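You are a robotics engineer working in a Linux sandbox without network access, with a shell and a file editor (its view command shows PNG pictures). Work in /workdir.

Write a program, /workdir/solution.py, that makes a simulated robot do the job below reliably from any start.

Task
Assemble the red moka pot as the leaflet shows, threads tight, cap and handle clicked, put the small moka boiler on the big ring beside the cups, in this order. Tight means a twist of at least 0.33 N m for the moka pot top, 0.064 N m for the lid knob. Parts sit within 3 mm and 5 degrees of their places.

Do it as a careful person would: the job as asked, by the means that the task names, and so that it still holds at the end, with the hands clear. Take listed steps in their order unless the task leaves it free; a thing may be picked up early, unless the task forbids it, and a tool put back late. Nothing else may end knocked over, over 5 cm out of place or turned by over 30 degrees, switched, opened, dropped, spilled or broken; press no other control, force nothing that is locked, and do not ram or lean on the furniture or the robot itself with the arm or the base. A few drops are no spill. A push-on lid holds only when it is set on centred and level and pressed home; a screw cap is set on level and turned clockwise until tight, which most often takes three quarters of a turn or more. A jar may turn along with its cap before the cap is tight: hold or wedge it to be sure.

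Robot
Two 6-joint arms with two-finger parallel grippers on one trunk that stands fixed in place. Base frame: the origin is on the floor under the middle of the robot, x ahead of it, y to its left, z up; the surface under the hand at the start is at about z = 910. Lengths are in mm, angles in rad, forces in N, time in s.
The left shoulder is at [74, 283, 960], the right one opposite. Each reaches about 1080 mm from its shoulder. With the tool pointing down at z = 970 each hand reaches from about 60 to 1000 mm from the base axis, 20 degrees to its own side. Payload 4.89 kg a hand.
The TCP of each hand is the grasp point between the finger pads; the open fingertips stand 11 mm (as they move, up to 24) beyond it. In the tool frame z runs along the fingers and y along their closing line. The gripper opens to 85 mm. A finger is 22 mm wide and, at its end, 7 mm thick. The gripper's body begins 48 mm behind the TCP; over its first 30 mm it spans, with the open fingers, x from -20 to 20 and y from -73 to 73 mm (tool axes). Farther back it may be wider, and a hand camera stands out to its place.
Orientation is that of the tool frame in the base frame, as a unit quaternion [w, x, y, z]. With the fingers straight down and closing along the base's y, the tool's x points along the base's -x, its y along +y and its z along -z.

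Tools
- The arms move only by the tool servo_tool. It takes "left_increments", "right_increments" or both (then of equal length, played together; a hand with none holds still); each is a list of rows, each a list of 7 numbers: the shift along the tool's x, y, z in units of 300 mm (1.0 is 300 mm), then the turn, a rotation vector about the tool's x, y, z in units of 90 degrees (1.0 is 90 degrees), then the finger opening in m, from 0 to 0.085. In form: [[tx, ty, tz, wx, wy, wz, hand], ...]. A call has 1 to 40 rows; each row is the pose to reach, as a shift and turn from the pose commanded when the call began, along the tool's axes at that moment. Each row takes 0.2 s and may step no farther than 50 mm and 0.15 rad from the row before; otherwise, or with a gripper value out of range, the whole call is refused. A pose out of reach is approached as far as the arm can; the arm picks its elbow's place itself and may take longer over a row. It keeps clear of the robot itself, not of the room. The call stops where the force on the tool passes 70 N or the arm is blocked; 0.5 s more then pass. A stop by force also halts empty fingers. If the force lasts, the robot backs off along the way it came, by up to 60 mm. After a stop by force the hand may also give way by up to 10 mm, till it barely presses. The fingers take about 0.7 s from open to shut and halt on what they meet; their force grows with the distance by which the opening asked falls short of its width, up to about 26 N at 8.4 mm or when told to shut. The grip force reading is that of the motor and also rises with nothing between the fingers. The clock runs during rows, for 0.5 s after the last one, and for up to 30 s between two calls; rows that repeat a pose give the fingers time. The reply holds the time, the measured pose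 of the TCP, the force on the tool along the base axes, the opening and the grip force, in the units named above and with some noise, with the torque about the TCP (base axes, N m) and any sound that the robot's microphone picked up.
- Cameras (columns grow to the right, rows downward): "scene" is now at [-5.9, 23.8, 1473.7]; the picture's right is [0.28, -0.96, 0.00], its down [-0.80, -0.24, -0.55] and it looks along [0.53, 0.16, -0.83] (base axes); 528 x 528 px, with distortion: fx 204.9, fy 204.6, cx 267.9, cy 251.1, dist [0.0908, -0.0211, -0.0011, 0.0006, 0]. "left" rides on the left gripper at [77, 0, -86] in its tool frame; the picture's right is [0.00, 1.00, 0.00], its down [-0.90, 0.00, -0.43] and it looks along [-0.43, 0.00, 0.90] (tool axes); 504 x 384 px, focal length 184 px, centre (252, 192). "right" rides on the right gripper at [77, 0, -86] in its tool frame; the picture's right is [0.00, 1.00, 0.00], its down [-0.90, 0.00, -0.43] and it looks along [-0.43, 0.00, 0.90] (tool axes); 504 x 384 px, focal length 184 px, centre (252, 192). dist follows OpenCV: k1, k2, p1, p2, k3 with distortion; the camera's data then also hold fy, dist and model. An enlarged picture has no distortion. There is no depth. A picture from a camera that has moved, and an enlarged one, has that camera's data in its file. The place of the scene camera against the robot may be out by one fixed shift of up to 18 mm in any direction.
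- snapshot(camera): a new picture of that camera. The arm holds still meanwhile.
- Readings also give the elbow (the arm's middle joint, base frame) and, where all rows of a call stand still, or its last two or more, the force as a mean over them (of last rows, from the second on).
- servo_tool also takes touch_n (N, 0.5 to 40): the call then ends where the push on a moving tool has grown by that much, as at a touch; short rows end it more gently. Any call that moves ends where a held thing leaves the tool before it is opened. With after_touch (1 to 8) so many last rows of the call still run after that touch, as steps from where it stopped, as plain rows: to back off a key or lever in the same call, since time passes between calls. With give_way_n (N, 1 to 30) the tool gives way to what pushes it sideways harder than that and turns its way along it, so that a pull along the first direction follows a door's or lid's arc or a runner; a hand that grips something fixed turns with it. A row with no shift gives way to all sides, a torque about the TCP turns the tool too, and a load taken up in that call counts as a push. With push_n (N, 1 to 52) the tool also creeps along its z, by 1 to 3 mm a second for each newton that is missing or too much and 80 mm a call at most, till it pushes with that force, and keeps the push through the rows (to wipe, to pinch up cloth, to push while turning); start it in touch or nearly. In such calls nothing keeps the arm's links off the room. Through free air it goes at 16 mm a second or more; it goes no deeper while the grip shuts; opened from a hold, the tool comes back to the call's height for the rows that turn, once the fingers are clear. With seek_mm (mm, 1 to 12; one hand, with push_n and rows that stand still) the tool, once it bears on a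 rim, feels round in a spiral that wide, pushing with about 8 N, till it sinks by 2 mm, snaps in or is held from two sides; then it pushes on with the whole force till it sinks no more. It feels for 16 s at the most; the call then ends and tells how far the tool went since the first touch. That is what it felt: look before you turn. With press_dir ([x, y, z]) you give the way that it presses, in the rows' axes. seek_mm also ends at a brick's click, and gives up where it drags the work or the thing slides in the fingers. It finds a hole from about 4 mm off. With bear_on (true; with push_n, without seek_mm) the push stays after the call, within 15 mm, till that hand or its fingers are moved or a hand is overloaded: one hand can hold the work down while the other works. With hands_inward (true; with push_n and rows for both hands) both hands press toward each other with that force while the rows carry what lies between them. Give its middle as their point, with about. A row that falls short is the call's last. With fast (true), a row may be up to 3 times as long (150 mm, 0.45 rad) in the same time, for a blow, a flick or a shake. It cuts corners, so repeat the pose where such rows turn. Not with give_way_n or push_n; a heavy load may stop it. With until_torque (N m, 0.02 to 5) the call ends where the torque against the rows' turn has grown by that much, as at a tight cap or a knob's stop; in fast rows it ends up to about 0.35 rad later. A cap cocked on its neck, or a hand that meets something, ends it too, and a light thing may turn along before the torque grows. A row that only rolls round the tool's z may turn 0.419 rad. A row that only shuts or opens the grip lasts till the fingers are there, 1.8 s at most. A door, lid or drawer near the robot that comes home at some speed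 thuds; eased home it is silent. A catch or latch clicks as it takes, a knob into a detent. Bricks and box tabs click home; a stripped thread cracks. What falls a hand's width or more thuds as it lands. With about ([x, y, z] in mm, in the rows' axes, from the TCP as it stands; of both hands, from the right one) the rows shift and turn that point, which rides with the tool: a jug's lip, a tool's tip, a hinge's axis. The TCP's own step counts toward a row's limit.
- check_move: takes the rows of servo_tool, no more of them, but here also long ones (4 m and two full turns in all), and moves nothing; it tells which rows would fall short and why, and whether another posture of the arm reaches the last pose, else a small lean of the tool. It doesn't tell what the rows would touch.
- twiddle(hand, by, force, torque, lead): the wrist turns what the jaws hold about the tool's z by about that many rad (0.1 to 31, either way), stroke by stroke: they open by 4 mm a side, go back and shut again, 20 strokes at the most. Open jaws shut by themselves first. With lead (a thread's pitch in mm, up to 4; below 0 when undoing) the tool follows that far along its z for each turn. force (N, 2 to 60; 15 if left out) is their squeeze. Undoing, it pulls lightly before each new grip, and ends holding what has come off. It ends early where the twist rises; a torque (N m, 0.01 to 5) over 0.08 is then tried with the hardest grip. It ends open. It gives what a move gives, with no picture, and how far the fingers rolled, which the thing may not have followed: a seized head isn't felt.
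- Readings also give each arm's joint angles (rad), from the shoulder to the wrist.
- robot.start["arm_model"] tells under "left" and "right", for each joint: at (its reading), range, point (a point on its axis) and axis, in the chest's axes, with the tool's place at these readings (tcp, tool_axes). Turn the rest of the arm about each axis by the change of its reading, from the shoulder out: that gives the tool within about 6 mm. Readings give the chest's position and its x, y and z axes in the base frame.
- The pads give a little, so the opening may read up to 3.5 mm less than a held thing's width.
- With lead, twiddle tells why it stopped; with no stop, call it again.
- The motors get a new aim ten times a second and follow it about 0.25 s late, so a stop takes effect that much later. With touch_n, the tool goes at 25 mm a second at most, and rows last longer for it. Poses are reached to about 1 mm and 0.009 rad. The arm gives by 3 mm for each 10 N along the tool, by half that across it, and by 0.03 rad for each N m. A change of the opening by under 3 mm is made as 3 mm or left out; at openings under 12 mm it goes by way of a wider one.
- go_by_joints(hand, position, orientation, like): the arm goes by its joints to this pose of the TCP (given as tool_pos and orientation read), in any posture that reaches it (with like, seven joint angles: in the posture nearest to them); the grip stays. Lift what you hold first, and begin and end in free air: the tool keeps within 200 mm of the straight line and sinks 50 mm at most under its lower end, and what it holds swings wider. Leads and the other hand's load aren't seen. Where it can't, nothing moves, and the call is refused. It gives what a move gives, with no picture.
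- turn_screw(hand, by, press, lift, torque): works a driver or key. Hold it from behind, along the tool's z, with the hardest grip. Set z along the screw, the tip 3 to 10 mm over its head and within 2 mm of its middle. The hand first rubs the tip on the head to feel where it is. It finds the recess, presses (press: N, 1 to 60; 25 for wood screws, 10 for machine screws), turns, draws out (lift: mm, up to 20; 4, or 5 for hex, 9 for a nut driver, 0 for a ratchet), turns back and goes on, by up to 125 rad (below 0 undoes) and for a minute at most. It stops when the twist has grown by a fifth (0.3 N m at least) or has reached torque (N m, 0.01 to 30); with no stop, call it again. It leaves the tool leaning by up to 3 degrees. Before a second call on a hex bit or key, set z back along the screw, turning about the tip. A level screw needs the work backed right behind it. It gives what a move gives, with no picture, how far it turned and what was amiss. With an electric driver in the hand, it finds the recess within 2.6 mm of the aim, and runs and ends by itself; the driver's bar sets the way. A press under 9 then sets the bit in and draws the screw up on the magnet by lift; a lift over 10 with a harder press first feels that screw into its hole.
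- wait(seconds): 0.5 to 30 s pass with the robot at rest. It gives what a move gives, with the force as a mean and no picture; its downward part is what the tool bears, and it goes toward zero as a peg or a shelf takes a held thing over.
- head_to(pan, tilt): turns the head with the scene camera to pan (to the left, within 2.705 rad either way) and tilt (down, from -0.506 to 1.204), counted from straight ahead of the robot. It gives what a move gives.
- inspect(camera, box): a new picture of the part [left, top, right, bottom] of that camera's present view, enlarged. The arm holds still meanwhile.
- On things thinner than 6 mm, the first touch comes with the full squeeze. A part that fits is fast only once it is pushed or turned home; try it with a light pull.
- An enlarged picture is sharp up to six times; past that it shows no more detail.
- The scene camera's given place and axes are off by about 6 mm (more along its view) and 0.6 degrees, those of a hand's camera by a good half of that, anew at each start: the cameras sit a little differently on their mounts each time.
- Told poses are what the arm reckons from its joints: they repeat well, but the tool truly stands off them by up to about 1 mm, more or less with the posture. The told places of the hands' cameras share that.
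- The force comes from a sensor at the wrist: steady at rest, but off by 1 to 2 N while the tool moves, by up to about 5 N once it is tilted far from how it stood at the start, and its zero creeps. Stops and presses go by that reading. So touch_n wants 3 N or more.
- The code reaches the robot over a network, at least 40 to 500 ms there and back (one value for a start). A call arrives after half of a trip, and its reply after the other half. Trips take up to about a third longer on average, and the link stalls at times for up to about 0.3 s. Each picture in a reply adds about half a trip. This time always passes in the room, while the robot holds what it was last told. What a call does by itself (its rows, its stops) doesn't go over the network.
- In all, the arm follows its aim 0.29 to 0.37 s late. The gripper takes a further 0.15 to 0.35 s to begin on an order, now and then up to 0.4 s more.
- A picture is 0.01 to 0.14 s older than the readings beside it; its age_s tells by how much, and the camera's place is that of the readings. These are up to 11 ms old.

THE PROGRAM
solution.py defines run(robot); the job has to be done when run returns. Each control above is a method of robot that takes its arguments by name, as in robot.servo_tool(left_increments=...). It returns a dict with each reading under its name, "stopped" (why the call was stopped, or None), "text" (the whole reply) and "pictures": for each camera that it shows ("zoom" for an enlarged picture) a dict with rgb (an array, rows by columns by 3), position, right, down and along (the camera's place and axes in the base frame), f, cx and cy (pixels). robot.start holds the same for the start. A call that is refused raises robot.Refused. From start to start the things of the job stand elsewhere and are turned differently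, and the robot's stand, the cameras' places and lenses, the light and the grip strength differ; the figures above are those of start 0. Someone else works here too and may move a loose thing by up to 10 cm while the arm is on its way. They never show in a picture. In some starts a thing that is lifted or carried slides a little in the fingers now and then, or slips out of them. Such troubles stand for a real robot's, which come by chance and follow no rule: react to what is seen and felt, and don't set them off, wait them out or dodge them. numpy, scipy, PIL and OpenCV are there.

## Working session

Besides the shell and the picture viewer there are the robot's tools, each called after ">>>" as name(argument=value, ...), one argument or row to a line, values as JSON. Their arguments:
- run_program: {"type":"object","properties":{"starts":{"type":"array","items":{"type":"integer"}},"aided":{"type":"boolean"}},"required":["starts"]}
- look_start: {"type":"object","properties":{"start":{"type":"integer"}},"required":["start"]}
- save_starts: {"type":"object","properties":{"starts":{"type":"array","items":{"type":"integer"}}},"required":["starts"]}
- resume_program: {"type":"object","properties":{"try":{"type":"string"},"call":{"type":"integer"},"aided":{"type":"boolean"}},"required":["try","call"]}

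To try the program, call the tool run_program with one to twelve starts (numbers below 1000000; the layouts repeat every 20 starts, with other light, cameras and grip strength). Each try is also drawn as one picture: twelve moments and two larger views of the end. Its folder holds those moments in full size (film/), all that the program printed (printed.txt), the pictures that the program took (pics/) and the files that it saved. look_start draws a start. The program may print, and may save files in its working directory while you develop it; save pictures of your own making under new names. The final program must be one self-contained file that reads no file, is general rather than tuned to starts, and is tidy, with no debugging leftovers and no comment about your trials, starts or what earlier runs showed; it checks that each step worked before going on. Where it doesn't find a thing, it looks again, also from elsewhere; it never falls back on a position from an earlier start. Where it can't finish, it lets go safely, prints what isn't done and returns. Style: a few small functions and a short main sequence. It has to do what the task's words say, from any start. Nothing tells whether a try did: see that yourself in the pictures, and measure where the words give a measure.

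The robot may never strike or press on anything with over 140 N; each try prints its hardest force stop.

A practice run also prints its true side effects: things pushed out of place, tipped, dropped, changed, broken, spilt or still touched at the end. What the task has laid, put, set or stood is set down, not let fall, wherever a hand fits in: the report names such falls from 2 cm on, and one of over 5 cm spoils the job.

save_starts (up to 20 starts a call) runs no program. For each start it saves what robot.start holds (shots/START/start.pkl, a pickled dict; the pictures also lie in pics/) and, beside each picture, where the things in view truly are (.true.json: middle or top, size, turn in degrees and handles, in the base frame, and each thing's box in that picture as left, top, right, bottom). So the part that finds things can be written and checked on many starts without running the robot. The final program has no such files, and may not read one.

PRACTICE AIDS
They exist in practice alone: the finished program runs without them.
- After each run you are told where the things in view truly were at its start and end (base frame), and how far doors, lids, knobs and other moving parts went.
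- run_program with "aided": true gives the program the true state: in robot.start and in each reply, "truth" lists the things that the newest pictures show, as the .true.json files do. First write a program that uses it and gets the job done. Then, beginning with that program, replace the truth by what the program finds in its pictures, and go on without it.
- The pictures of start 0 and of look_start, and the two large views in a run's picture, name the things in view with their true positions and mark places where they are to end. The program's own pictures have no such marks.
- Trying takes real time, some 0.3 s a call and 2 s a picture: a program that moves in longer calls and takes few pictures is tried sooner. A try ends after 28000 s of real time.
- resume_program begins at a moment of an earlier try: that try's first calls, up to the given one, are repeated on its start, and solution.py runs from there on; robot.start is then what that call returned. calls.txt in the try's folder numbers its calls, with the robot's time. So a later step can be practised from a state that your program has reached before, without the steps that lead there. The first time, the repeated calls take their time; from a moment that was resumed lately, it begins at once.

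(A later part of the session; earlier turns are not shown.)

```bash
cd /workdir; cl(){ sed 's/; the commanded pose.*//; s/(the readings.*//' | cut -c1-${1:-200}; }; echo S6; grep -m1 -B42 -A22 "cap is not home" runs/038_start6/trace.txt | grep -v inspect | cl 180
```

```text
S6
  # check_hold cap 0.68 at [427.   27.1 924.8] d [-0.7  0.6  1. ] rot [-0.3 -0.4  0. ] tilt 0.5 yaw 0 true [427.0, 27.0] foot 925.0 tilt 0 yaw -14.0
  # check_hold cap 0.68 at [427.   27.1 924.8] d [-0.7  0.6  1. ] rot [-0.3 -0.4  0.1] tilt 0.5 yaw -0 true [427.0, 27.0] foot 925.0 tilt 0 yaw -14.0
  # > put_in left cap  real 887 cpu 179
409 692.6 l 2  [424.9, 23.1, 986.3] F [-0.7, 1.2, -0.6] T [-0.15, -0.1, 0.0] g 19.3 28.5 J6 1.709 
410 695.7 l 11  [496.1, 82.9, 1081.8] F [-0.6, 1.2, 0.3] T [-0.16, -0.06, -0.01] g 19.3 27.8 J6 0.429 
  # check_hold cap 0.72 at [ 499.6   83.2 1049.8] d [ 0.6 -0.2 -0.5] rot [-0.  -0.2 -0.1] tilt 0.2 yaw -60 true [500.0, 84.0] foot 1049.0 tilt 1 yaw -74.0
  # check_hold cap 0.72 at [ 499.6   83.2 1049.8] d [ 0.6 -0.2 -0.5] rot [-0.1 -0.2 -0.2] tilt 0.2 yaw -60 true [500.0, 84.0] foot 1049.0 tilt 1 yaw -74.0
412 697.5 l 2  [496.8, 83.3, 1076.4] F [-0.5, 1.4, 0.5] T [-0.19, -0.05, 0.0] g 19.3 28.3 J6 0.421 
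413 699.1 l 4 touch_n=4 [497.1, 83.1, 1059.7] F [-1.1, 1.6, 0.8] T [-0.23, -0.14, -0.01] g 19.3 28.5 J6 0.421 
414 700.2 l 1 touch_n=4 [497.1, 83.1, 1060.0] F [-1.0, 1.3, 0.8] T [-0.19, -0.12, 0.0] g 19.3 28.8 J6 0.421 
415 701.4 l 2  [497.1, 83.1, 1061.2] F [-0.9, 1.4, 0.7] T [-0.21, -0.1, -0.01] g 19.3 27.8 J6 0.421 
416 704.2 l 10 touch_n=4 [497.7, 82.9, 1046.4] F [-1.1, 1.0, 1.8] T [-0.12, -0.09, 0.01] g 19.3 27.9 J6 0.421 stopped in row 10 (left hand): the force on the tool changed by as muc
  # release cap foot [ 501.2   83.2 1014.4] tilt 0.3
417 706.2 l 1  [497.8, 82.9, 1046.5] F [-0.6, 1.1, 0.7] T [-0.16, -0.06, -0.01] g 26.5 0.0 J6 0.419 
418 707.6 l 3  [493.2, 83.2, 1068.8] F [-0.8, 1.3, 0.2] T [-0.14, -0.12, -0.02] g 26.5 0.1 J6 0.421 
  # > see_on_pot cap real 911 cpu 179
419 708.9 l 2  [493.1, 83.4, 1082.0] F [-0.8, 1.2, 0.2] T [-0.18, -0.12, -0.03] g 26.5 0.0 J6 0.421 
420 710.8 l 5  [556.7, 161.3, 1110.8] F [-1.0, 0.8, 0.4] T [-0.13, -0.16, 0.03] g 25.9 0.1 J6 0.241 
422 713.2 l 6  [556.6, 5.0, 1111.5] F [-0.3, 1.0, 0.9] T [-0.15, -0.05, 0.02] g 25.9 0.1 J6 0.49 
  # fit_on_pot cap 0.76 at [ 500.7   83.1 1014.1] d [ 0.3 -0.   0.6] rot [-0.1 -0.3  0. ] tilt 0.3 yaw 179 true [501.0, 83.0] foot 1014.0 tilt 0 yaw -75.0
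  # > click left cap real 916 cpu 180
424 716.0 l 6  [500.4, 83.6, 1078.5] F [-0.6, 0.8, 0.5] T [-0.12, -0.09, 0.0] g 0.0 25.9 J6 0.412 
425 717.2 l 2  [500.5, 83.3, 1061.4] F [-0.3, 0.8, 0.5] T [-0.11, -0.05, 0.03] g 0.0 26.2 J6 0.412 
426 719.2 l 7 touch_n=4 [500.2, 83.2, 1053.9] F [-0.5, 0.8, 1.9] T [-0.12, -0.09, 0.04] g 0.0 24.8 J6 0.412 heard: snap | stopped in row 6 (left hand): the force on the tool change
427 720.8 l 4 push_n=8 [500.2, 83.2, 1053.8] F [-1.2, 1.2, 7.3] T [-0.1, -0.08, 0.04] g 0.0 24.7 J6 0.412 
428 722.5 l 4 push_n=14 [500.3, 83.1, 1053.8] F [-2.0, 1.8, 13.8] T [-0.1, -0.04, 0.03] g 0.0 25.1 J6 0.412 
429 724.1 l 4 push_n=19 [500.4, 83.0, 1053.7] F [-3.0, 2.4, 20.5] T [-0.06, -0.01, 0.04] g 0.0 24.9 J6 0.412 
430 725.8 l 4 push_n=24 [500.5, 82.9, 1053.7] F [-3.4, 2.7, 23.1] T [-0.05, 0.02, 0.04] g 0.0 24.9 J6 0.412 
431 727.4 l 4 push_n=29 [500.7, 82.8, 1053.7] F [-4.2, 3.2, 29.3] T [-0.02, 0.04, 0.05] g 0.0 25.2 J6 0.412 
432 729.0 l 4  [500.7, 82.8, 1053.8] F [-1.3, 1.2, 7.6] T [-0.05, -0.04, 0.04] g 0.0 24.8 J6 0.412 
433 730.3 l 2  [500.7, 82.8, 1053.9] F [-0.5, 0.6, 1.0] T [-0.07, -0.08, 0.04] g 0.0 26.3 J6 0.412 
434 731.5 l 2  [501.2, 82.9, 1083.5] F [-0.4, 0.2, 0.2] T [-0.04, -0.07, 0.01] g 0.0 26.1 J6 0.412 
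  # > see_on_pot cap real 947 cpu 180
435 733.2 l 4  [556.4, 5.0, 1111.2] F [-0.9, 0.9, 0.2] T [-0.14, -0.13, 0.03] g 0.0 26.6 J6 0.483 
437 735.6 l 6  [556.6, 160.9, 1111.4] F [-0.5, 0.2, 0.2] T [-0.01, -0.09, 0.01] g 0.0 26.7 J6 0.236 
  # fit_on_pot cap 0.74 at [ 501.2   82.6 1014.3] d [ 0.8 -0.6  0.8] rot [-0.2 -0.1 -0. ] tilt 0.2 yaw 179 true [502.0, 83.0] foot 1014.0 tilt 0 yaw -75.0
##  Trouble: the cap is not home
439 738.1 l 5  [556.6, 160.8, 1156.4] F [-0.9, 0.7, 0.3] T [-0.1, -0.14, 0.01] g 0.0 26.4 J6 0.236 
  # > install cap real 954 cpu 180
  # > see_on_pot cap real 954 cpu 180
440 739.6 l 3  [556.9, 160.5, 1111.7] F [-0.6, 0.6, 0.6] T [-0.09, -0.09, 0.05] g 0.0 26.3 J6 0.236 
442 742.1 l 6  [556.2, 5.1, 1111.5] F [-0.4, 0.7, 0.1] T [-0.12, -0.05, 0.03] g 0.0 26.4 J6 0.483 
  # fit_on_pot cap 0.77 at [ 501.2   82.6 1014.4] d [ 0.8 -0.5  0.9] rot [-0.2 -0.2 -0. ] tilt 0.2 yaw 179 true [502.0, 83.0] foot 1014.0 tilt 0 yaw -75.0
  # > click left cap real 958 cpu 181
444 744.9 l 6  [501.2, 83.1, 1078.1] F [-0.9, 0.7, 0.6] T [-0.12, -0.14, 0.04] g 0.0 26.5 J6 0.405 
445 746.1 l 2  [501.3, 82.8, 1061.6] F [-0.6, 0.6, 0.2] T [-0.1, -0.1, 0.04] g 0.0 26.1 J6 0.407 
446 748.1 l 7 touch_n=4 [500.9, 82.9, 1053.9] F [-0.3, 0.3, 1.4] T [-0.03, -0.04, 0.03] g 0.0 26.2 J6 0.407 stopped in row 6 (left hand): the force on the tool changed by as much a
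447 749.7 l 4 push_n=8 [500.9, 82.8, 1053.8] F [-1.2, 0.9, 7.5] T [-0.04, -0.05, 0.03] g 0.0 25.4 J6 0.407 
448 751.4 l 4 push_n=14 [501.0, 82.8, 1053.8] F [-1.9, 1.5, 14.2] T [-0.05, -0.01, 0.03] g 0.0 24.7 J6 0.407 
449 753.0 l 4 push_n=19 [501.1, 82.7, 1053.7] F [-2.1, 1.7, 18.5] T [-0.02, 0.05, 0.03] g 0.0 25.3 J6 0.407 
450 754.6 l 4 push_n=24 [501.2, 82.6, 1053.7] F [-2.9, 2.2, 23.0] T [-0.01, 0.06, 0.03] g 0.0 25.2 J6 0.407 
451 756.3 l 4 push_n=29 [501.3, 82.5, 1053.7] F [-3.4, 2.7, 27.7] T [0.01, 0.12, 0.03] g 0.0 25.3 J6 0.407 
452 757.7 l 3  [501.3, 82.5, 1053.8] F [-1.1, 1.1, 7.8] T [-0.04, 0.01, 0.03] g 0.0 25.5 J6 0.407 
453 758.9 l 2  [501.3, 82.5, 1053.9] F [-0.2, 0.5, 1.1] T [-0.06, -0.02, 0.03] g 0.0 26.4 J6 0.407 
454 760.2 l 2  [501.3, 82.5, 1083.3] F [-0.5, 0.8, 0.3] T [-0.13, -0.08, 0.02] g 0.0 26.2 J6 0.407 
  # > see_on_pot cap real 983 cpu 181
455 761.8 l 4  [557.0, 5.6, 1111.1] F [-0.5, 1.0, 0.6] T [-0.15, -0.07, 0.03] g 0.0 25.9 J6 0.492 
```

```bash
cd /workdir && ls && wc -l fin/*.py && cat fin/a_geometry.py fin/b_shapes.py fin/d_parts.py
```

```text
cal.pkl
cal1.py
cal2.py
cal3.py
col1.py
det1.py
det2.py
dev_collect.py
dev_common.py
dev_log.py
dev_x1.py
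devlib.py
ds.py
fin
fin_031
fin_037
fit1.py
fit2.py
fl1.py
mk.sh
mk2.sh
mont.py
off.py
ortho.py
pics
prof.py
prof2.py
rs.sh
runs
rz.py
shots
solution.py
src
start0
t_abs.py
t_cl.py
t_close.py
t_col.py
t_col2.py
t_cov.py
t_cup.py
t_det.py
t_edge.py
t_loc.py
t_map.py
t_ring.py
t_s.py
trace.txt
truths.py
   85 fin/a_geometry.py
  107 fin/b_shapes.py
  265 fin/c_vision.py
  121 fin/d_parts.py
   87 fin/e_scene.py
  284 fin/f_arm.py
   98 fin/g_search.py
  449 fin/h_job.py
 1496 total
"""Assembles the red moka pot and stands it on the big hob ring beside the cups.

Things are found by fitting their edges to pictures from the hand cameras. Lengths are in mm,
angles in rad, forces in N and torques in N m.
"""
import itertools
import math
from dataclasses import dataclass

import cv2
import numpy as np
from scipy.optimize import least_squares
from scipy.spatial import ConvexHull
from scipy.spatial.transform import Rotation

COUNTER = 910.0
BOARD = COUNTER + 8
X, Y, Z = np.eye(3)
DOWN = np.diag([-1.0, 1.0, -1.0])


class Trouble(Exception):
    """A step did not go as it should."""


# ---------------------------------------------------------------- geometry

def length(v):
    return float(np.linalg.norm(v))


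def unit(v):
    return np.asarray(v, float) / max(length(v), 1e-12)


def turn(vector):
    return Rotation.from_rotvec(vector).as_matrix()


def turn_vector(R):
    return Rotation.from_matrix(R).as_rotvec()


def swing(a, b):
    """The shortest turn that takes direction a to direction b."""
    normal = np.cross(a, b)
    return turn(unit(normal) * math.atan2(length(normal), np.dot(a, b)))


def pointing(direction=-Z, yaw=0.0):
    """Tool orientation with the fingers along direction; at yaw 0 the camera is on the robot's side."""
    return swing(-Z, direction) @ turn(Z * yaw) @ DOWN


def circle(count):
    """Unit vectors evenly round the z axis."""
    angles = (np.arange(count) + 0.5) * math.tau / count
    return np.c_[np.cos(angles), np.sin(angles), np.zeros(count)]


class Pose:
    """A place and an orientation; calling it maps points out of its frame."""

    def __init__(self, p=(0, 0, 0), R=np.eye(3)):
        self.p, self.R = np.array(p, float), R
        self.axis = R[:, 2]
        self.tilt = math.acos(min(1, max(-1, R[2, 2])))

    def __call__(self, points):
        return self.p + np.asarray(points, float) @ self.R.T

    def __matmul__(self, other):
        return Pose(self(other.p), self.R @ other.R)

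    def __add__(self, shift):
        return Pose(self.p + shift, self.R)

    def inverse(self):
        return Pose(-self.R.T @ self.p, self.R.T)

    def upright(self):
        return Pose(self.p, swing(self.axis, Z) @ self.R)

    def back(self, distance):
        return self + self.axis * -distance


# ---------------------------------------------------------------- shapes

def segment(a, b, weight, step):
    """Points, tangents and weights along a straight edge."""
    size = length(b - a)
    count = max(1, round(size / step))
    points = a + (np.arange(count)[:, None] + 0.5) / count * (b - a)
    return points, np.tile((b - a) / size, (count, 1)), np.full(count, weight * size / count)


class Turned:
    """Solid of revolution; its section lists (radius, height, how well an edge shows there)."""

    def __init__(self, *section):
        self.section = np.array(section, float)
        self.corners = np.concatenate([r * circle(16) + z * Z for r, z, _ in section])
        radius, height = self.section[:, :2].max(0)
        mask = np.zeros((int(height * 4) + 4, int(radius * 4) + 4), np.uint8)
        cv2.fillPoly(mask, [np.round((self.section[:, :2] * 4 + [0, 1]) * 16).astype(np.int32)], 1, shift=4)
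        self.mask = cv2.erode(mask, np.ones((3, 3), np.uint8)).astype(bool)

    def inside(self, Q):
        rows, columns = self.mask.shape
        return self.mask[np.clip((Q[..., 2] * 4 + 1.5).astype(int), 0, rows - 1),
                         np.minimum((np.hypot(Q[..., 0], Q[..., 1]) * 4 + 0.5).astype(int), columns - 1)]

    def edges(self, eye, step):
        for r, z, weight in self.section[self.section[:, 2] > 0]:
            ring = circle(max(12, round(math.tau * r / step)))
            yield r * ring + z * Z, np.cross(Z, ring), np.full(len(ring), weight * math.tau * r / len(ring))
        for (r0, z0, _), (r1, z1, _) in zip(self.section, self.section[1:]):
            if z1 > z0 + 3:
                cosine = (r0 + (r1 - r0) / (z1 - z0) * (eye[2] - z0)) / max(length(eye[:2]), 1e-6)
                for side in (1, -1) if abs(cosine) < 0.95 else ():
                    angle = math.atan2(eye[1], eye[0]) + side * math.acos(cosine)
                    out = np.array([math.cos(angle), math.sin(angle), 0])
                    yield segment(r0 * out + z0 * Z, r1 * out + z1 * Z, 1, step)


class Block:
    """Convex prism: a profile in (x, z) drawn out to +-half along y; crease weighs its inner edges."""

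    def __init__(self, profile, half, crease=0.5, bevel=0.0, weight=1.0):
        outer = np.array(profile, float)
        inner = outer - bevel * np.sign(outer - outer.mean(0))
        hull = ConvexHull([(x, side * y, z) for points, y in ((outer, half - bevel), (inner, half))
                           for x, z in points for side in (-1, 1)])
        self.corners, self.planes = hull.points, hull.equations
        self.faces = np.unique(self.planes.round(4), axis=0)
        self.weights = (0, weight, weight * crease)
        self.lines = [(i, j, *hull.points[np.delete(hull.simplices[i], k)])
                      for i, others in enumerate(hull.neighbors) for k, j in enumerate(others)
                      if i < j and self.planes[i, :3] @ self.planes[j, :3] < 0.999]

    def inside(self, Q):
        return (Q @ self.faces[:, :3].T + self.faces[:, 3]).max(-1) < -0.15

    def edges(self, eye, step):
        front = (self.planes[:, :3] @ eye + self.planes[:, 3] > 0).astype(int)
        for i, j, a, b in self.lines:
            if self.weights[front[i] + front[j]]:
                yield segment(a, b, self.weights[front[i] + front[j]], step)


def box(x0, x1, z0, z1, half, **look):
    return Block([(x0, z0), (x1, z0), (x1, z1), (x0, z1)], half, **look)


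class Wire:
    """Straight edges that hide nothing."""

    def __init__(self, *corners):
        self.corners = np.array(corners, float)

    def inside(self, Q):
        return np.zeros(Q.shape[:-1], bool)

    def edges(self, eye, step):
        return (segment(a, b, 1, step) for a, b in zip(self.corners, self.corners[1:]))


class Shape:
    """Solids, each with its pose in one frame; hiders cover edges but show none of their own."""

    def __init__(self, *solids, hiders=()):
        self.solids = [s if isinstance(s, tuple) else (s, Pose()) for s in solids]
        self.hiders = self.solids + list(hiders)
        self.corners = np.concatenate([at(solid.corners) for solid, at in self.solids])
        low, high = self.corners.min(0), self.corners.max(0)
        self.size, self.height = (high - low).max(), high[2]
        self.middle = np.r_[self.solids[0][1](self.solids[0][0].corners).mean(0)[:2], (low[2] + high[2]) / 2]
        self.extent = max(length(at(solid.corners).max(0) - low) for solid, at in self.hiders)

    def placed(self, pose):
        return [(solid, pose @ at) for solid, at in self.solids]

    def outline(self, eye, count):
        """Points, tangents and weights of the edges that an eye sees."""
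        P, T, W = map(np.concatenate, zip(*(
            (at(points), tangents @ at.R.T, weights) for solid, at in self.solids
            for points, tangents, weights in solid.edges(at.inverse()(eye), 3 * self.size / count))))
        rays = (eye - P) / np.linalg.norm(eye - P, axis=1, keepdims=True)
        Q = P[:, None] + rays[:, None] * np.arange(1, min(self.extent, 110), 1.2)[:, None]
        seen = ~np.any([solid.inside(at.inverse()(Q)).any(1) for solid, at in self.hiders], 0)
        return P[seen], T[seen], W[seen]


# ---------------------------------------------------------------- the parts

def around(height, aside=0.0, angles=np.arange(24) * math.tau / 24):
    """Holds from above on a round part: poses of the point between the fingertips."""
    return [Pose(R=turn(Z * angle)) @ Pose([0, aside, height], DOWN) for angle in angles]


def across(height, play=(0, -0.25, 0.25, -0.5, 0.5)):
    """Holds from above that leave the pot's handle and spout free."""
    return around(height, angles=[side + angle for side in (0, math.pi) for angle in play])


@dataclass(eq=False)
class Thing:
    name: str
    shape: Shape
    colour: tuple = None    # a point on it, and the least and most of View.colours there
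    holds: list = None
    width: float = 0        # between the fingers
    seat: Pose = Pose()     # in the finished pot, from the boiler's foot
    host: "Thing" = None    # the part that takes it
    entered: float = 0      # its foot sinks below this height only if it goes in
    lean: float = 0.35      # most lean of the hand with which it can still be put in
    squeeze: float = 10
    loose: float = 0        # how much higher it sits before it is screwed or pressed home
    rests: tuple = (0, math.pi / 2, math.pi)    # tilts at which it can lie, the usual one first
    keyed: bool = False     # whether its turn about its own axis shows


STEEL = (-2, -0.08, -0.2), (0.6, 0.1, 0.1)
TOP_BODY = Turned((29, 0, 0), (31.5, 0, 0.5), (31.5, 22, 0), (30.5, 23, 1), (33.5, 81, 1), (31.6, 81, 1),
                  (28.5, 23, 0), (10, 23, 0), (5.9, 63.5, 1), (5.1, 65.3, 2), (0, 65.3, 0), (0, 19, 0), (29, 19, 0))
TOP_POST = box(31, 46.4, 53.5, 59.3, 6.4), box(38, 43, 59.3, 72.5, 2.5, weight=2)

BOILER = Thing(
    "boiler",
    Shape(Turned((0, 0, 0), (34.7, 1.5, 0.5), (35, 26, 0), (33.8, 36, 0), (31.1, 46, 0.7), (28, 46, 0),
                 (28, 56, 0), (27, 58, 1), (25.4, 57.8, 1), (25, 44, 0), (32, 26, 0), (32, 3, 0), (0, 3, 0))),
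    ((0, 0, 45), (-2, -0.08, -0.15), (-0.1, 0.1, 0.12)), around(48), 56)
FUNNEL = Thing(
    "funnel",
    Shape(Turned((0, 0, 0), (4, 0, 1), (4, 20, 0), (24.7, 30, 1), (24.7, 50.5, 0), (27, 50.5, 0), (27.2, 51.7, 1),
                 (22.7, 51.7, 1), (22.4, 34, 0), (19.5, 30.5, 0.3), (2.9, 22, 2), (0, 20, 0))),
    ((0, 0, 42), *STEEL), around(48.5), 54, Pose(Z * 8), BOILER, 22, lean=0.9,
    rests=(0, 0.97, 1.47, math.pi))
SIEVE = Thing(
    "sieve",
    Shape(Turned((0, 0, 0), (21.1, 0, 0.5), (21.2, 17.2, 1), (19.3, 16.8, 1), (19.3, 2, 0.5), (0, 2, 0))),
    ((0, 0, 10), *STEEL), around(12), 43, Pose(Z * 40), FUNNEL, 55)
PAD = Thing(
    "coffee pad",
    Shape(Turned((0, 0, 0), (16.2, 0, 0), (18.4, 2, 1), (18.4, 11, 1), (16.2, 13, 0.5), (0, 13, 0))),
    ((0, 0, 9), (-1.1, 0.2, 0.05), (-0.1, 0.4, 0.25)), around(8), 37, Pose(Z * 43), SIEVE, 56,
    squeeze=2, rests=(0, math.pi / 2))
GASKET = Thing(
    "gasket",
    Shape(Turned((18.8, 0, 0.5), (21.5, 0, 0), (21.5, 2, 0), (27, 2, 0.7), (27.2, 5.8, 1), (18.9, 5.8, 1),
                 (17.8, 2.2, 0.7))),
    ((22.5, 0, 5), (0, -0.08, -0.15), (0.8, 0.08, 0.04)), around(2.5, aside=20.6), 12.5, Pose(Z * 57.5),
    FUNNEL, 62, lean=0.2, rests=(0, math.pi))
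FILTER = Thing(
    "filter disc",
    Shape(Turned((0, 0, 0), (17.5, 0, 0.5), (17.5, 3, 0), (26.5, 3, 0.3), (26.5, 4.6, 1), (0, 4.6, 0))),
    ((0, 0, 4), *STEEL), around(1.6), 53, Pose(Z * 60.5), GASKET, 66, lean=0.2, rests=(0, math.pi))
TOP = Thing(
    "top", Shape(TOP_BODY, *TOP_POST),
    ((0, 0, 55), (-3, 0.2, -0.2), (0.5, 2, 0.3)), across(59), 66.8, Pose(Z * 47), BOILER, 56.5, squeeze=16,
    loose=5, keyed=True)
CAP = Thing(
    "cap",
    Shape(Turned((6.5, 0, 1), (9.8, 0.2, 1), (9.8, 14, 1), (7.8, 16, 1), (0, 16, 0), (0, 11, 0), (6.5, 11, 0))),
    ((0, 0, 9), (-1.5, -0.1, 0.25), (0.8, 0.25, 1.2)), around(9), 20, Pose(Z * 102), TOP, 109, lean=0.2,
    loose=2)
HANDLE = Thing(
    "handle",
    Shape(box(-5.9, 9.1, 0, 15.5, 8, crease=0.3, weight=2),
          box(-3.1, 3.1, 15.5, 15.6, 3.1, crease=0), box(-3.1, 3.1, -0.1, 0, 3.1, crease=0),
          Block([(10, 15), (10, 4), (14, 1.7), (25, 1.7), (25, 13.5)], 7.8, 0, 1.2),
          Block([(15, 13.9), (15, -42), (26.6, -43.5), (27.2, -41), (28.8, 9), (26, 13.3)], 7.8, 0, 1.2)),
    ((21, 0, -10), (-1.42, -0.08, -0.3), (-0.2, 0.08, 0.02)),
    [Pose([21.3, 5.5 * side, -30], np.c_[-Z, -side * X, side * Y]) for side in (1, -1)],
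    13.5, Pose([40.5, 0, 106.3]), TOP, 113, lean=0.2, loose=1.7, rests=(-math.pi / 2, math.pi / 2), keyed=True)
LID = Thing(
    "lid",
    Shape(Turned((0, 0, 0), (29.5, 0, 0.5), (29.5, 6.5, 0), (34, 6.5, 0.7), (34, 9, 1), (20, 13, 0),
                 (2.5, 14.5, 0), (2.5, 24, 2), (0, 24, 0))),
    ((10, 0, 13), *STEEL), around(3), 68, Pose(Z * 121.5), TOP, 125.5, lean=0.55, rests=(0, 2.7))
KNOB = Thing(
    "knob",
    Shape(Turned((0, 0, 0), (8.8, 0.3, 1), (9, 11, 0), (12, 13, 1), (12, 19.2, 1), (10, 21.1, 1), (0, 21, 0))),
    ((0, 0, 14), (-3, -0.08, -0.3), (-0.1, 0.08, 0.02)), around(12), 24, Pose(Z * 136), LID, 142.5, lean=0.55,
    loose=3, rests=(0, 1.38, math.pi))
PARTS = BOILER, FUNNEL, SIEVE, PAD, GASKET, FILTER, TOP, CAP, HANDLE, LID, KNOB

SOCKET_HOLDS = [Pose([6.5, 0, 3], turn(Z * angle) @ DOWN) for angle in (math.pi, 0)]
SOCKET_WIDTH = 16
PRESS_POINTS = {CAP: (0, 0, 16), HANDLE: (6.5, 0, 15.5)}

CUP = Shape(Turned((0, 0, 0), (17, 0, 0), (27, 12, 0), (30, 28, 0), (30.5, 55, 0.5), (29, 56.5, 1), (26.8, 55.3, 1),
                   (26, 28, 0), (20, 10, 0), (0, 6, 0)))
CUPS = [Thing("cup", CUP, rests=(0,)) for _ in range(2)]
RING = Shape(Turned((110.3, 0, 1), (114.2, 0, 1)))
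LEAFLET = Thing("leaflet", Shape(*[(box(19 * k - 5, 160, 0, 33.2 * (k + 1), 210), Pose(-210 * Y)) for k in range(8)]))
LEAFLET_CORNER = Shape(Wire((0, -100, 0), (0, 0, 0), (58, 0, 100)), Wire((0, 0, 0), (193, 0, 0), (193, -50, 0)))


def assembly(parts):
    """The pot as it is with these parts put together."""
    shape = Shape(*(solid for part in parts for solid in part.shape.placed(part.seat)))
    if TOP in parts:
        return Thing("pot", shape, ((0, 0, 90), *TOP.colour[1:]), across(100, (0,)), TOP.width, squeeze=TOP.squeeze,
                     rests=(0,), keyed=True)
    return Thing("pot", shape, None, BOILER.holds, BOILER.width, rests=(0,))


def among(part, parts):
    """The part's shape, with the other parts at their seats hiding its edges."""
    return Shape(*part.shape.solids, hiders=[solid for other in parts if other is not part
                                             for solid in other.shape.placed(part.seat.inverse() @ other.seat)])
```

```bash
cd /workdir && cat fin/e_scene.py fin/f_arm.py
```

```text
# ---------------------------------------------------------------- the counter

class Scene:
    """Top view of the counter: its boards, the things found on it and clutter that was not recognised."""
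    ORIGIN, STEP, SIZE = np.array([150, -900]), 3, (300, 560)
    CLUTTER_TOP = COUNTER + 60

    def __init__(self):
        self.floor = np.full(self.SIZE, COUNTER, np.float32)
        self.clutter = np.zeros(self.SIZE, np.float32)
        self.things, self.last_seen = {}, {}

    def lose(self, thing):
        """Notes that the thing is not where it is booked."""
        self.last_seen[thing] = self.things.pop(thing)(thing.shape.middle)

    def map_surfaces(self, views):
        """Boards show by their colour; the counter is bare where the views agree on its pattern."""
        size, bare = (2 * self.SIZE[0], 2 * self.SIZE[1]), 0
        for level in (COUNTER, BOARD):
            grid, total, squares, count = plane_grid(self.ORIGIN, size, level, self.STEP / 2), 0, 0, 0
            for view in views:
                grey, seen = view.colours(grid)[..., 0], view.sees(grid, 10)
                pattern = grey - smooth(grey, 3)
                pattern *= seen / np.sqrt(smooth(pattern ** 2, 3) + 1e-6)
                total, squares, count = total + pattern, squares + pattern ** 2, count + seen
            bare = np.maximum(bare, smooth(total ** 2 - squares, 3) / (smooth(squares * (count - 1), 3) + 0.1))
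        self.clutter = np.clip((0.65 - bare[::2, ::2]) / 0.4, 0, 1).astype(np.float32)
        grid, wood = plane_grid(self.ORIGIN, self.SIZE, BOARD, self.STEP), 0
        for view in views:
            colours = view.colours(grid)
            wooden = ((colours > (-0.8, 0.06, 0.04)) & (colours < (0.6, 0.21, 0.25))).all(-1)
            wood = wood + view.sees(grid) * (wooden - 0.5)
        mask = cv2.morphologyEx((wood > 0).astype(np.uint8), cv2.MORPH_OPEN, np.ones((7, 7)))
        for contour in cv2.findContours(mask, cv2.RETR_EXTERNAL, cv2.CHAIN_APPROX_SIMPLE)[0]:
            if cv2.contourArea(contour) * self.STEP ** 2 > 120 ** 2:
                cv2.fillConvexPoly(self.floor, cv2.convexHull(contour), BOARD)

    def cells(self, points):
        return np.clip(np.round((points[..., :2] - self.ORIGIN) / self.STEP), 0, np.array(self.SIZE) - 1).astype(int)

    def lookup(self, image, points):
        cells = self.cells(points)
        return image[cells[..., 0], cells[..., 1]]

    def heights(self, without=(), margin=3):
        """Height of everything known, each thing widened by margin."""
        image = self.floor.copy()
        for thing, pose in self.things.items():
            for solid, at in thing.shape.placed(pose) if thing not in without else ():
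                corners, layer = at(solid.corners), np.zeros_like(image)
                hull = cv2.convexHull(self.cells(corners)[:, ::-1].astype(np.int32))
                image = np.maximum(image, cv2.fillConvexPoly(layer, hull, float(corners[:, 2].max())))
        width = 2 * round(margin / self.STEP) + 1
        return cv2.dilate(image, cv2.getStructuringElement(cv2.MORPH_ELLIPSE, (width, width)))

    def ceiling(self, laden=False):
        """The height above which a hand may move fast; loads are carried low."""
        return np.maximum(self.heights(margin=18), COUNTER + 25 if laden else self.CLUTTER_TOP) + 18

    def vacant(self, thing, pose):
        """Whether the thing could lie there, on the counter and not inside another."""
        middle = pose(thing.shape.middle)
        return COUNTER - 6 < pose(thing.shape.corners)[:, 2].min() < BOARD + 13 and all(
            length((at(other.shape.middle) - middle)[:2]) > min(thing.shape.size, other.shape.size, 70) * 0.6
            for other, at in self.things.items() if other is not thing)

    def overlap(self, heights, points):
        return float((self.lookup(heights, points) - points[:, 2]).max())

    def cluttered(self, points):
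        return self.lookup(self.clutter, np.asarray(points))

    def crowding(self, points):
        """How far, from 0 to 1, the points reach into clutter."""
        return float((self.cluttered(points) * (self.CLUTTER_TOP - points[:, 2]) / 60).max(initial=0))

    def free_spot(self, near):
        """The place next to near that has the most level, bare room round it."""
        heights = self.heights()
        taken = (self.clutter > 0.5) | (heights > self.floor + 9) | (cv2.erode(heights, np.ones((3, 3))) < heights - 4)
        room = cv2.distanceTransform((~taken).astype(np.uint8), cv2.DIST_L2, 5) * self.STEP
        grid = plane_grid(self.ORIGIN, self.SIZE, 0, self.STEP) + self.floor[..., None] * Z
        merit = np.minimum(room, 70) - 0.12 * np.linalg.norm(grid - near, axis=-1)
        return grid[np.unravel_index(merit.argmax(), self.SIZE)]


# ---------------------------------------------------------------- the arms

CAMERA = Pose([77, 0, -86], turn(Y * -0.443) @ np.c_[Y, -X, Z])
FOCAL, IMAGE = 184.4, np.array([504, 384])
WIDE_BOX = [110, 0, 394, 216]   # the part of a hand camera's view that the fingers leave free
WRIST = 242     # behind the TCP
ROLL_LIMIT = 2.98
PAN_LIMIT = -0.92   # farther outward, the shoulder's housing swings out to the counter's edge
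HOVER = 50


def hand_points(opening):
    """Points on the outside of the gripper and its camera, in the tool frame."""
    end, half = finger_reach(max(0, opening - 12)), opening / 2
    finger = np.array([(11, half, end), (11, half + 7, end), (11, half + 13.5, end - 7), (14, half + 18, end - 37),
                       (20, 63 + opening / 8.5, -48), (20, 0, -48)])
    finger = np.concatenate([np.linspace(a, b, 4) for a, b in zip(finger, finger[1:])])
    return np.concatenate([*(finger * (x, y, 1) for x in (-1, 0, 1) for y in (-1, 1)),
                           list(itertools.product((-58, 45, 75, 107), (-25, 0, 25), (-76, -120))),
                           *(55 * circle(8) - Z * z for z in (110, 200))])


class Arm:
    def __init__(self, robot, side, scene):
        self.robot, self.side, self.scene = robot, side, scene
        self.mirror = np.array([1, 1 if side == "right" else -1, 1])
        self.base = np.array([60, -420, 960]) * self.mirror
        self.home = Pose((520, -640, 1300) if side == "right" else (420, 560, 1300), DOWN)
        self.other_shoulder = np.array([170, 293]) * self.mirror[:2]
        self.mount, self.white = np.zeros(6), 0.0
        self.load = None    # the part in the hand, and its pose in the tool frame
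        self.snapped, self.free_force = False, 0.0
        self.read(robot.start)
        self.aim, self.asked = self.tool, min(85, self.opening)     # what the arm was last told

    def read(self, reply):
        w, x, y, z = reply[self.side + "_orientation"]
        self.tool = Pose(reply[self.side + "_tool_pos"], Rotation.from_quat([x, y, z, w]).as_matrix())
        self.force, self.torque = (np.array(reply[f"{self.side}_ft_{name}"]) for name in ("force", "torque"))
        self.opening = reply[self.side + "_opening"]
        self.snapped |= any(f"heard: {sound}" in reply["text"] for sound in ("snap", "click"))

    def held(self):
        return self.tool @ self.load[1]

    # ---- reach and room

    def posture(self, tool):
        """Last joint's angle, which falls while tightening, and points along the arm; None if out of reach."""
        z, x = tool.axis * self.mirror, tool.R[:, 0] * self.mirror
        wrist = (tool.p - self.base) * self.mirror - WRIST * z
        if length(wrist[:2]) < 220:
            return None
        pan = math.atan2(wrist[1], wrist[0]) - math.asin(134 / length(wrist[:2]))
        ahead, aside = turn(Z * pan).T[:2]
        link = unit(np.cross(z, aside))
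        end = wrist - 100 * link - 134 * aside
        if pan < PAN_LIMIT or not 200 < length(end) < 806:
            return None
        bend = math.acos((length(end) ** 2 + 425 ** 2 - 392 ** 2) / (2 * 425 * length(end)))
        elbow = 425 * turn(aside * -bend) @ unit(end)
        points = np.concatenate([np.linspace(elbow, end, 7), [wrist - 100 * link, wrist]])
        roll = math.atan2(-x @ np.cross(z, link), -x @ link) * -self.mirror[1]
        return roll, points * self.mirror + self.base

    def reaches(self, tool):
        posture = self.posture(tool)
        return bool(posture) and abs(posture[0]) < ROLL_LIMIT and length(tool.p[:2] - self.other_shoulder) > 260

    def within_reach(self, tool):
        """The pose, or the nearest one at its height that the arm reaches."""
        outward = (tool.p - self.base) * (1, 1, 0)
        for shift in range(0, 300, 10):
            moved = tool + shift * (unit(unit(outward) + X) if length(outward) < 550 else -unit(outward))
            if self.posture(moved):
                return moved
        raise Trouble(f"the {self.side} arm cannot reach {tool.p.round()}")

    def body(self, tool, opening):
        """Points on the hand and on the underside of the arm."""
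        links = self.posture(self.within_reach(tool))[1]
        return np.r_[tool(hand_points(opening)), links - 55 * Z, (links[:, None] + 50 * circle(6) - 30 * Z).reshape(-1, 3)]

    def laden(self, tool):
        """The same, with what the hand holds."""
        load = (tool @ self.load[1])(self.load[0].shape.corners) if self.load else np.zeros((0, 3))
        return np.r_[self.body(tool, self.asked), load]

    def choose(self, options, opening, without=()):
        """Of options (penalty, tool pose, ...), the one in reach that leaves the hand most room, with its cost."""
        tight, wide = self.scene.heights(without), self.scene.heights(without, 12)

        def cost(penalty, tool):
            points = self.body(tool, opening)
            return (penalty + 3 * max(0, self.scene.overlap(tight, points) + 1) + 2 * self.scene.crowding(points)
                    + 0.2 * np.clip(self.scene.overlap(wide, points), 0, 15)
                    + 0.1 * length(turn_vector(self.tool.R.T @ tool.R)))

        return min(((cost(penalty, tool), tool, *rest) for penalty, tool, *rest in options
                    if self.reaches(tool) and self.reaches(tool.back(HOVER))),
                   key=lambda option: option[0], default=(math.inf, None, None))

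    # ---- moves

    def play(self, poses, **options):
        """One call through the poses; tells whether a touch or a torque that options ask for ended it."""
        rows = [[*(step.p / 300), *(turn_vector(step.R) / (math.pi / 2)), self.asked / 1000]
                for step in (self.aim.inverse() @ pose for pose in poses)]
        try:
            reply = self.robot.servo_tool(**{self.side + "_increments": rows}, **options)
        except self.robot.Refused as refusal:
            raise Trouble(str(refusal)) from None
        self.read(reply)
        self.reckon(poses[-1])
        stopped = reply["stopped"]
        if stopped and "left the tool" in stopped:
            raise self.dropped()
        if stopped and not options:
            raise Trouble(stopped)
        return bool(stopped)

    def reckon(self, goal):
        """Rows count from the commanded pose; the tool stands within about 1 mm of it unless it was held up."""
        off = goal.inverse() @ self.tool
        shift, twist = (np.where(abs(error) > limit, error, error * gain)
                        for error, limit, gain in ((off.p, 1.6, 0.3), (turn_vector(off.R), 0.02, 0.1)))
        self.aim = goal @ Pose(shift, turn(twist))

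    def unload(self):
        """Books what the hand held as lying where it is now."""
        thing = self.load[0]
        self.scene.things[thing], self.load = self.held(), None
        return thing

    def dropped(self):
        if self.load:
            self.scene.lose(self.unload())
        return Trouble("the thing has slipped out of the fingers")

    def path(self, start, goal, step):
        """Poses along a straight line, turning the way round that the last joint allows."""
        vector = turn_vector(start.R.T @ goal.R)

        def at(t, spin=0.0):
            return Pose(start.p + (goal.p - start.p) * t, start.R @ turn(vector * t) @ turn(Z * spin * t))

        rolls = np.unwrap([posture[0] for t in np.linspace(0, 1, 12) if (posture := self.posture(at(t)))] or [0])
        spin = math.copysign(math.tau, rolls[-1]) if abs(rolls[-1]) > math.pi else 0.0
        angle = length(vector + spin * Z) + (length(vector[:2]) / 2 if spin else 0)
        count = max(1, math.ceil(length(goal.p - start.p) / step), math.ceil(angle / 0.14))
        return [at((k + 1) / count, spin) for k in range(count)]

    def follow(self, stations, step=48, **options):
        poses = [pose for start, goal in zip([self.aim, *stations], stations) for pose in self.path(start, goal, step)]
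        poses += [] if options else stations[-1:]
        return any(self.play(poses[k:k + 30], **options) for k in range(0, len(poses), 30))

    def move(self, goal, step=45, **options):
        return self.follow([goal], step, **options)

    def settle(self, goal, step=20):
        """Goes to goal as closely as the joints allow."""
        for _ in range(4):
            self.move(goal, step)
            if length(self.tool.p - goal.p) < 1 and length(turn_vector(self.tool.R.T @ goal.R)) < 0.012:
                return
        if length(self.tool.p - goal.p) > 2.5:
            raise Trouble(f"the {self.side} arm does not get to {goal.p.round()}")

    def feel(self, way, touch=4, slow=8):
        """Goes straight by way, creeping for the last slow mm, unless it touches something; tells if it did."""
        end, self.free_force = self.aim + way, self.force[2]
        if length(way) > slow + 2 and self.move(end + unit(way) * -slow, 5, touch_n=touch):
            return True
        return self.move(end, 2, touch_n=touch)

    def roll(self, angle, count, **options):
        """Turns clockwise on the spot, in count steps."""
        self.play([self.aim @ Pose(R=turn(Z * angle * (k + 1) / count)) for k in range(count)], **options)

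    def ease(self):
        """Takes the push off what the hand bears on."""
        for _ in range(4):
            if (push := self.force[2] - self.free_force) > 4:
                self.move(self.aim + Z * 0.35 * push, 5)

    def grip(self, opening):
        self.asked = min(85, max(0, opening))
        self.play([self.aim])

    def close_on(self, tool, width, squeeze, approach):
        """Comes in along the fingers from approach mm back, and grips."""
        self.settle(tool.back(approach))
        if self.feel(tool.p - self.aim.p):
            if length(tool.p - self.tool.p) > 3:
                raise Trouble("the fingers land on something")
            self.move(self.aim.back(1.5))
        self.grip(width - squeeze)
        if abs(self.opening - width + 0.5) > 4.5:
            self.grip(width + 12)
            raise Trouble("the fingers do not close on the thing as they should")

    def release(self, opening):
        """Lets go of what stands on something, and draws the fingers out."""
        self.ease()
        pose, thing = self.held(), self.unload()
        self.grip(opening)
        depth = ((self.tool(Z * finger_reach(self.opening)) - pose(thing.shape.corners)) @ self.tool.axis).max()
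        self.move(self.aim.back(max(depth, 0) + 15), 15)

    def withdraw(self):
        """Backs out of whatever the hand was at."""
        if self.tool.p[2] < 1130:
            self.move(self.within_reach(self.aim + Z * 45 if self.load else self.aim.back(45)), 15)

    def upright(self):
        """The tool's orientation, pointing straight down."""
        return swing(self.aim.axis, -Z) @ self.aim.R

    def route(self, goal, bow, heights):
        """The cost and the stations of a way to goal that is bowed sideways and rises over what stands there."""
        line, aside = [self.aim, *self.path(self.aim, goal, 35)], bow * np.cross(Z, unit(goal.p - self.aim.p))
        steps = np.arange(len(line))
        poses = [self.within_reach(pose + aside * math.sin(math.pi * k / steps[-1])) for k, pose in enumerate(line)]
        needs = np.array([self.scene.overlap(heights, self.laden(pose)) for pose in poses])
        rises = (needs - 28 * (abs(steps[:, None] - steps) - 1).clip(0)).max(1).clip(0)
        cost = rises.sum() + abs(bow) + 15 * self.scene.cluttered([pose.p for pose in poses]).sum()
        return cost, [self.within_reach(pose + Z * rise) for pose, rise in zip(poses, rises)]

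    def travel(self, goal, opening=None):
        """Goes to goal, clear of everything that stands on the way; with a load, round it rather than over it."""
        heights = self.scene.ceiling(bool(self.load))
        bows = (0, 50, -50, 90, -90) if self.load and length((goal.p - self.aim.p)[:2]) > 150 else (0,)
        first, *stations = min((self.route(goal, bow, heights) for bow in bows), key=lambda route: route[0])[1]
        if length(first.p - self.aim.p) > 3:
            self.move(first)
        self.asked = self.asked if opening is None else min(85, opening)
        self.follow(stations + ([stations[-1], goal] if length(stations[-1].p - goal.p) > 0.1 else []))

    def parked(self):
        return length(self.tool.p - self.home.p) < 10

    def park(self):
        if not self.parked():
            self.travel(self.home)

    # ---- looks

    def picture(self, box):
        return self.robot.inspect(camera=self.side, box=[float(edge) for edge in box])["pictures"]["zoom"]

    def view(self, picture):
        return View(picture, self.mount, self.white, (self.tool, self.opening))

    def look(self, point, size):
        """An enlarged view, size mm high, round point."""
        x, y, depth = (self.tool @ CAMERA).inverse()(point)
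        half = np.clip(size * FOCAL / depth / IMAGE[1], 1 / 6, 0.9) * IMAGE / 2
        centre = np.clip(IMAGE / 2 + FOCAL * np.array([x, y]) / depth, half, IMAGE - half)
        return self.view(self.picture([*(centre - half), *(centre + half)]))

    def viewpoints(self, point, R):
        """Two poses with orientation R from which the camera sees point from well apart."""
        heights, poses = self.scene.ceiling(), []
        for x, y in itertools.product((-0.12, -0.45, 0.2), (-0.45, 0, 0.45)):
            ray = R @ unit((x, y, 1))
            for far in range(190, 390, 25):
                tool = Pose(point - ray * far - R @ CAMERA.p, R)
                if self.reaches(tool) and self.scene.overlap(heights, self.laden(tool)) < 0:
                    poses.append((ray, far * (1 + abs(x + 0.12) * (2.5 if self.load else 1)), tool))
                    break
        if len(poses) < 2:
            raise Trouble(f"the {self.side} arm cannot look at {point.round()}")
        pair = max(itertools.combinations(poses, 2), key=lambda p: length(p[0][0] - p[1][0]) / (p[0][1] + p[1][1]))
        return sorted((tool for *_, tool in pair), key=lambda tool: length(tool.p - self.tool.p))

    def look_twice(self, point, size, R=DOWN):
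        views = []
        for tool in self.viewpoints(point, R):
            self.travel(tool)
            views.append(self.look(point, size))
        return views
```

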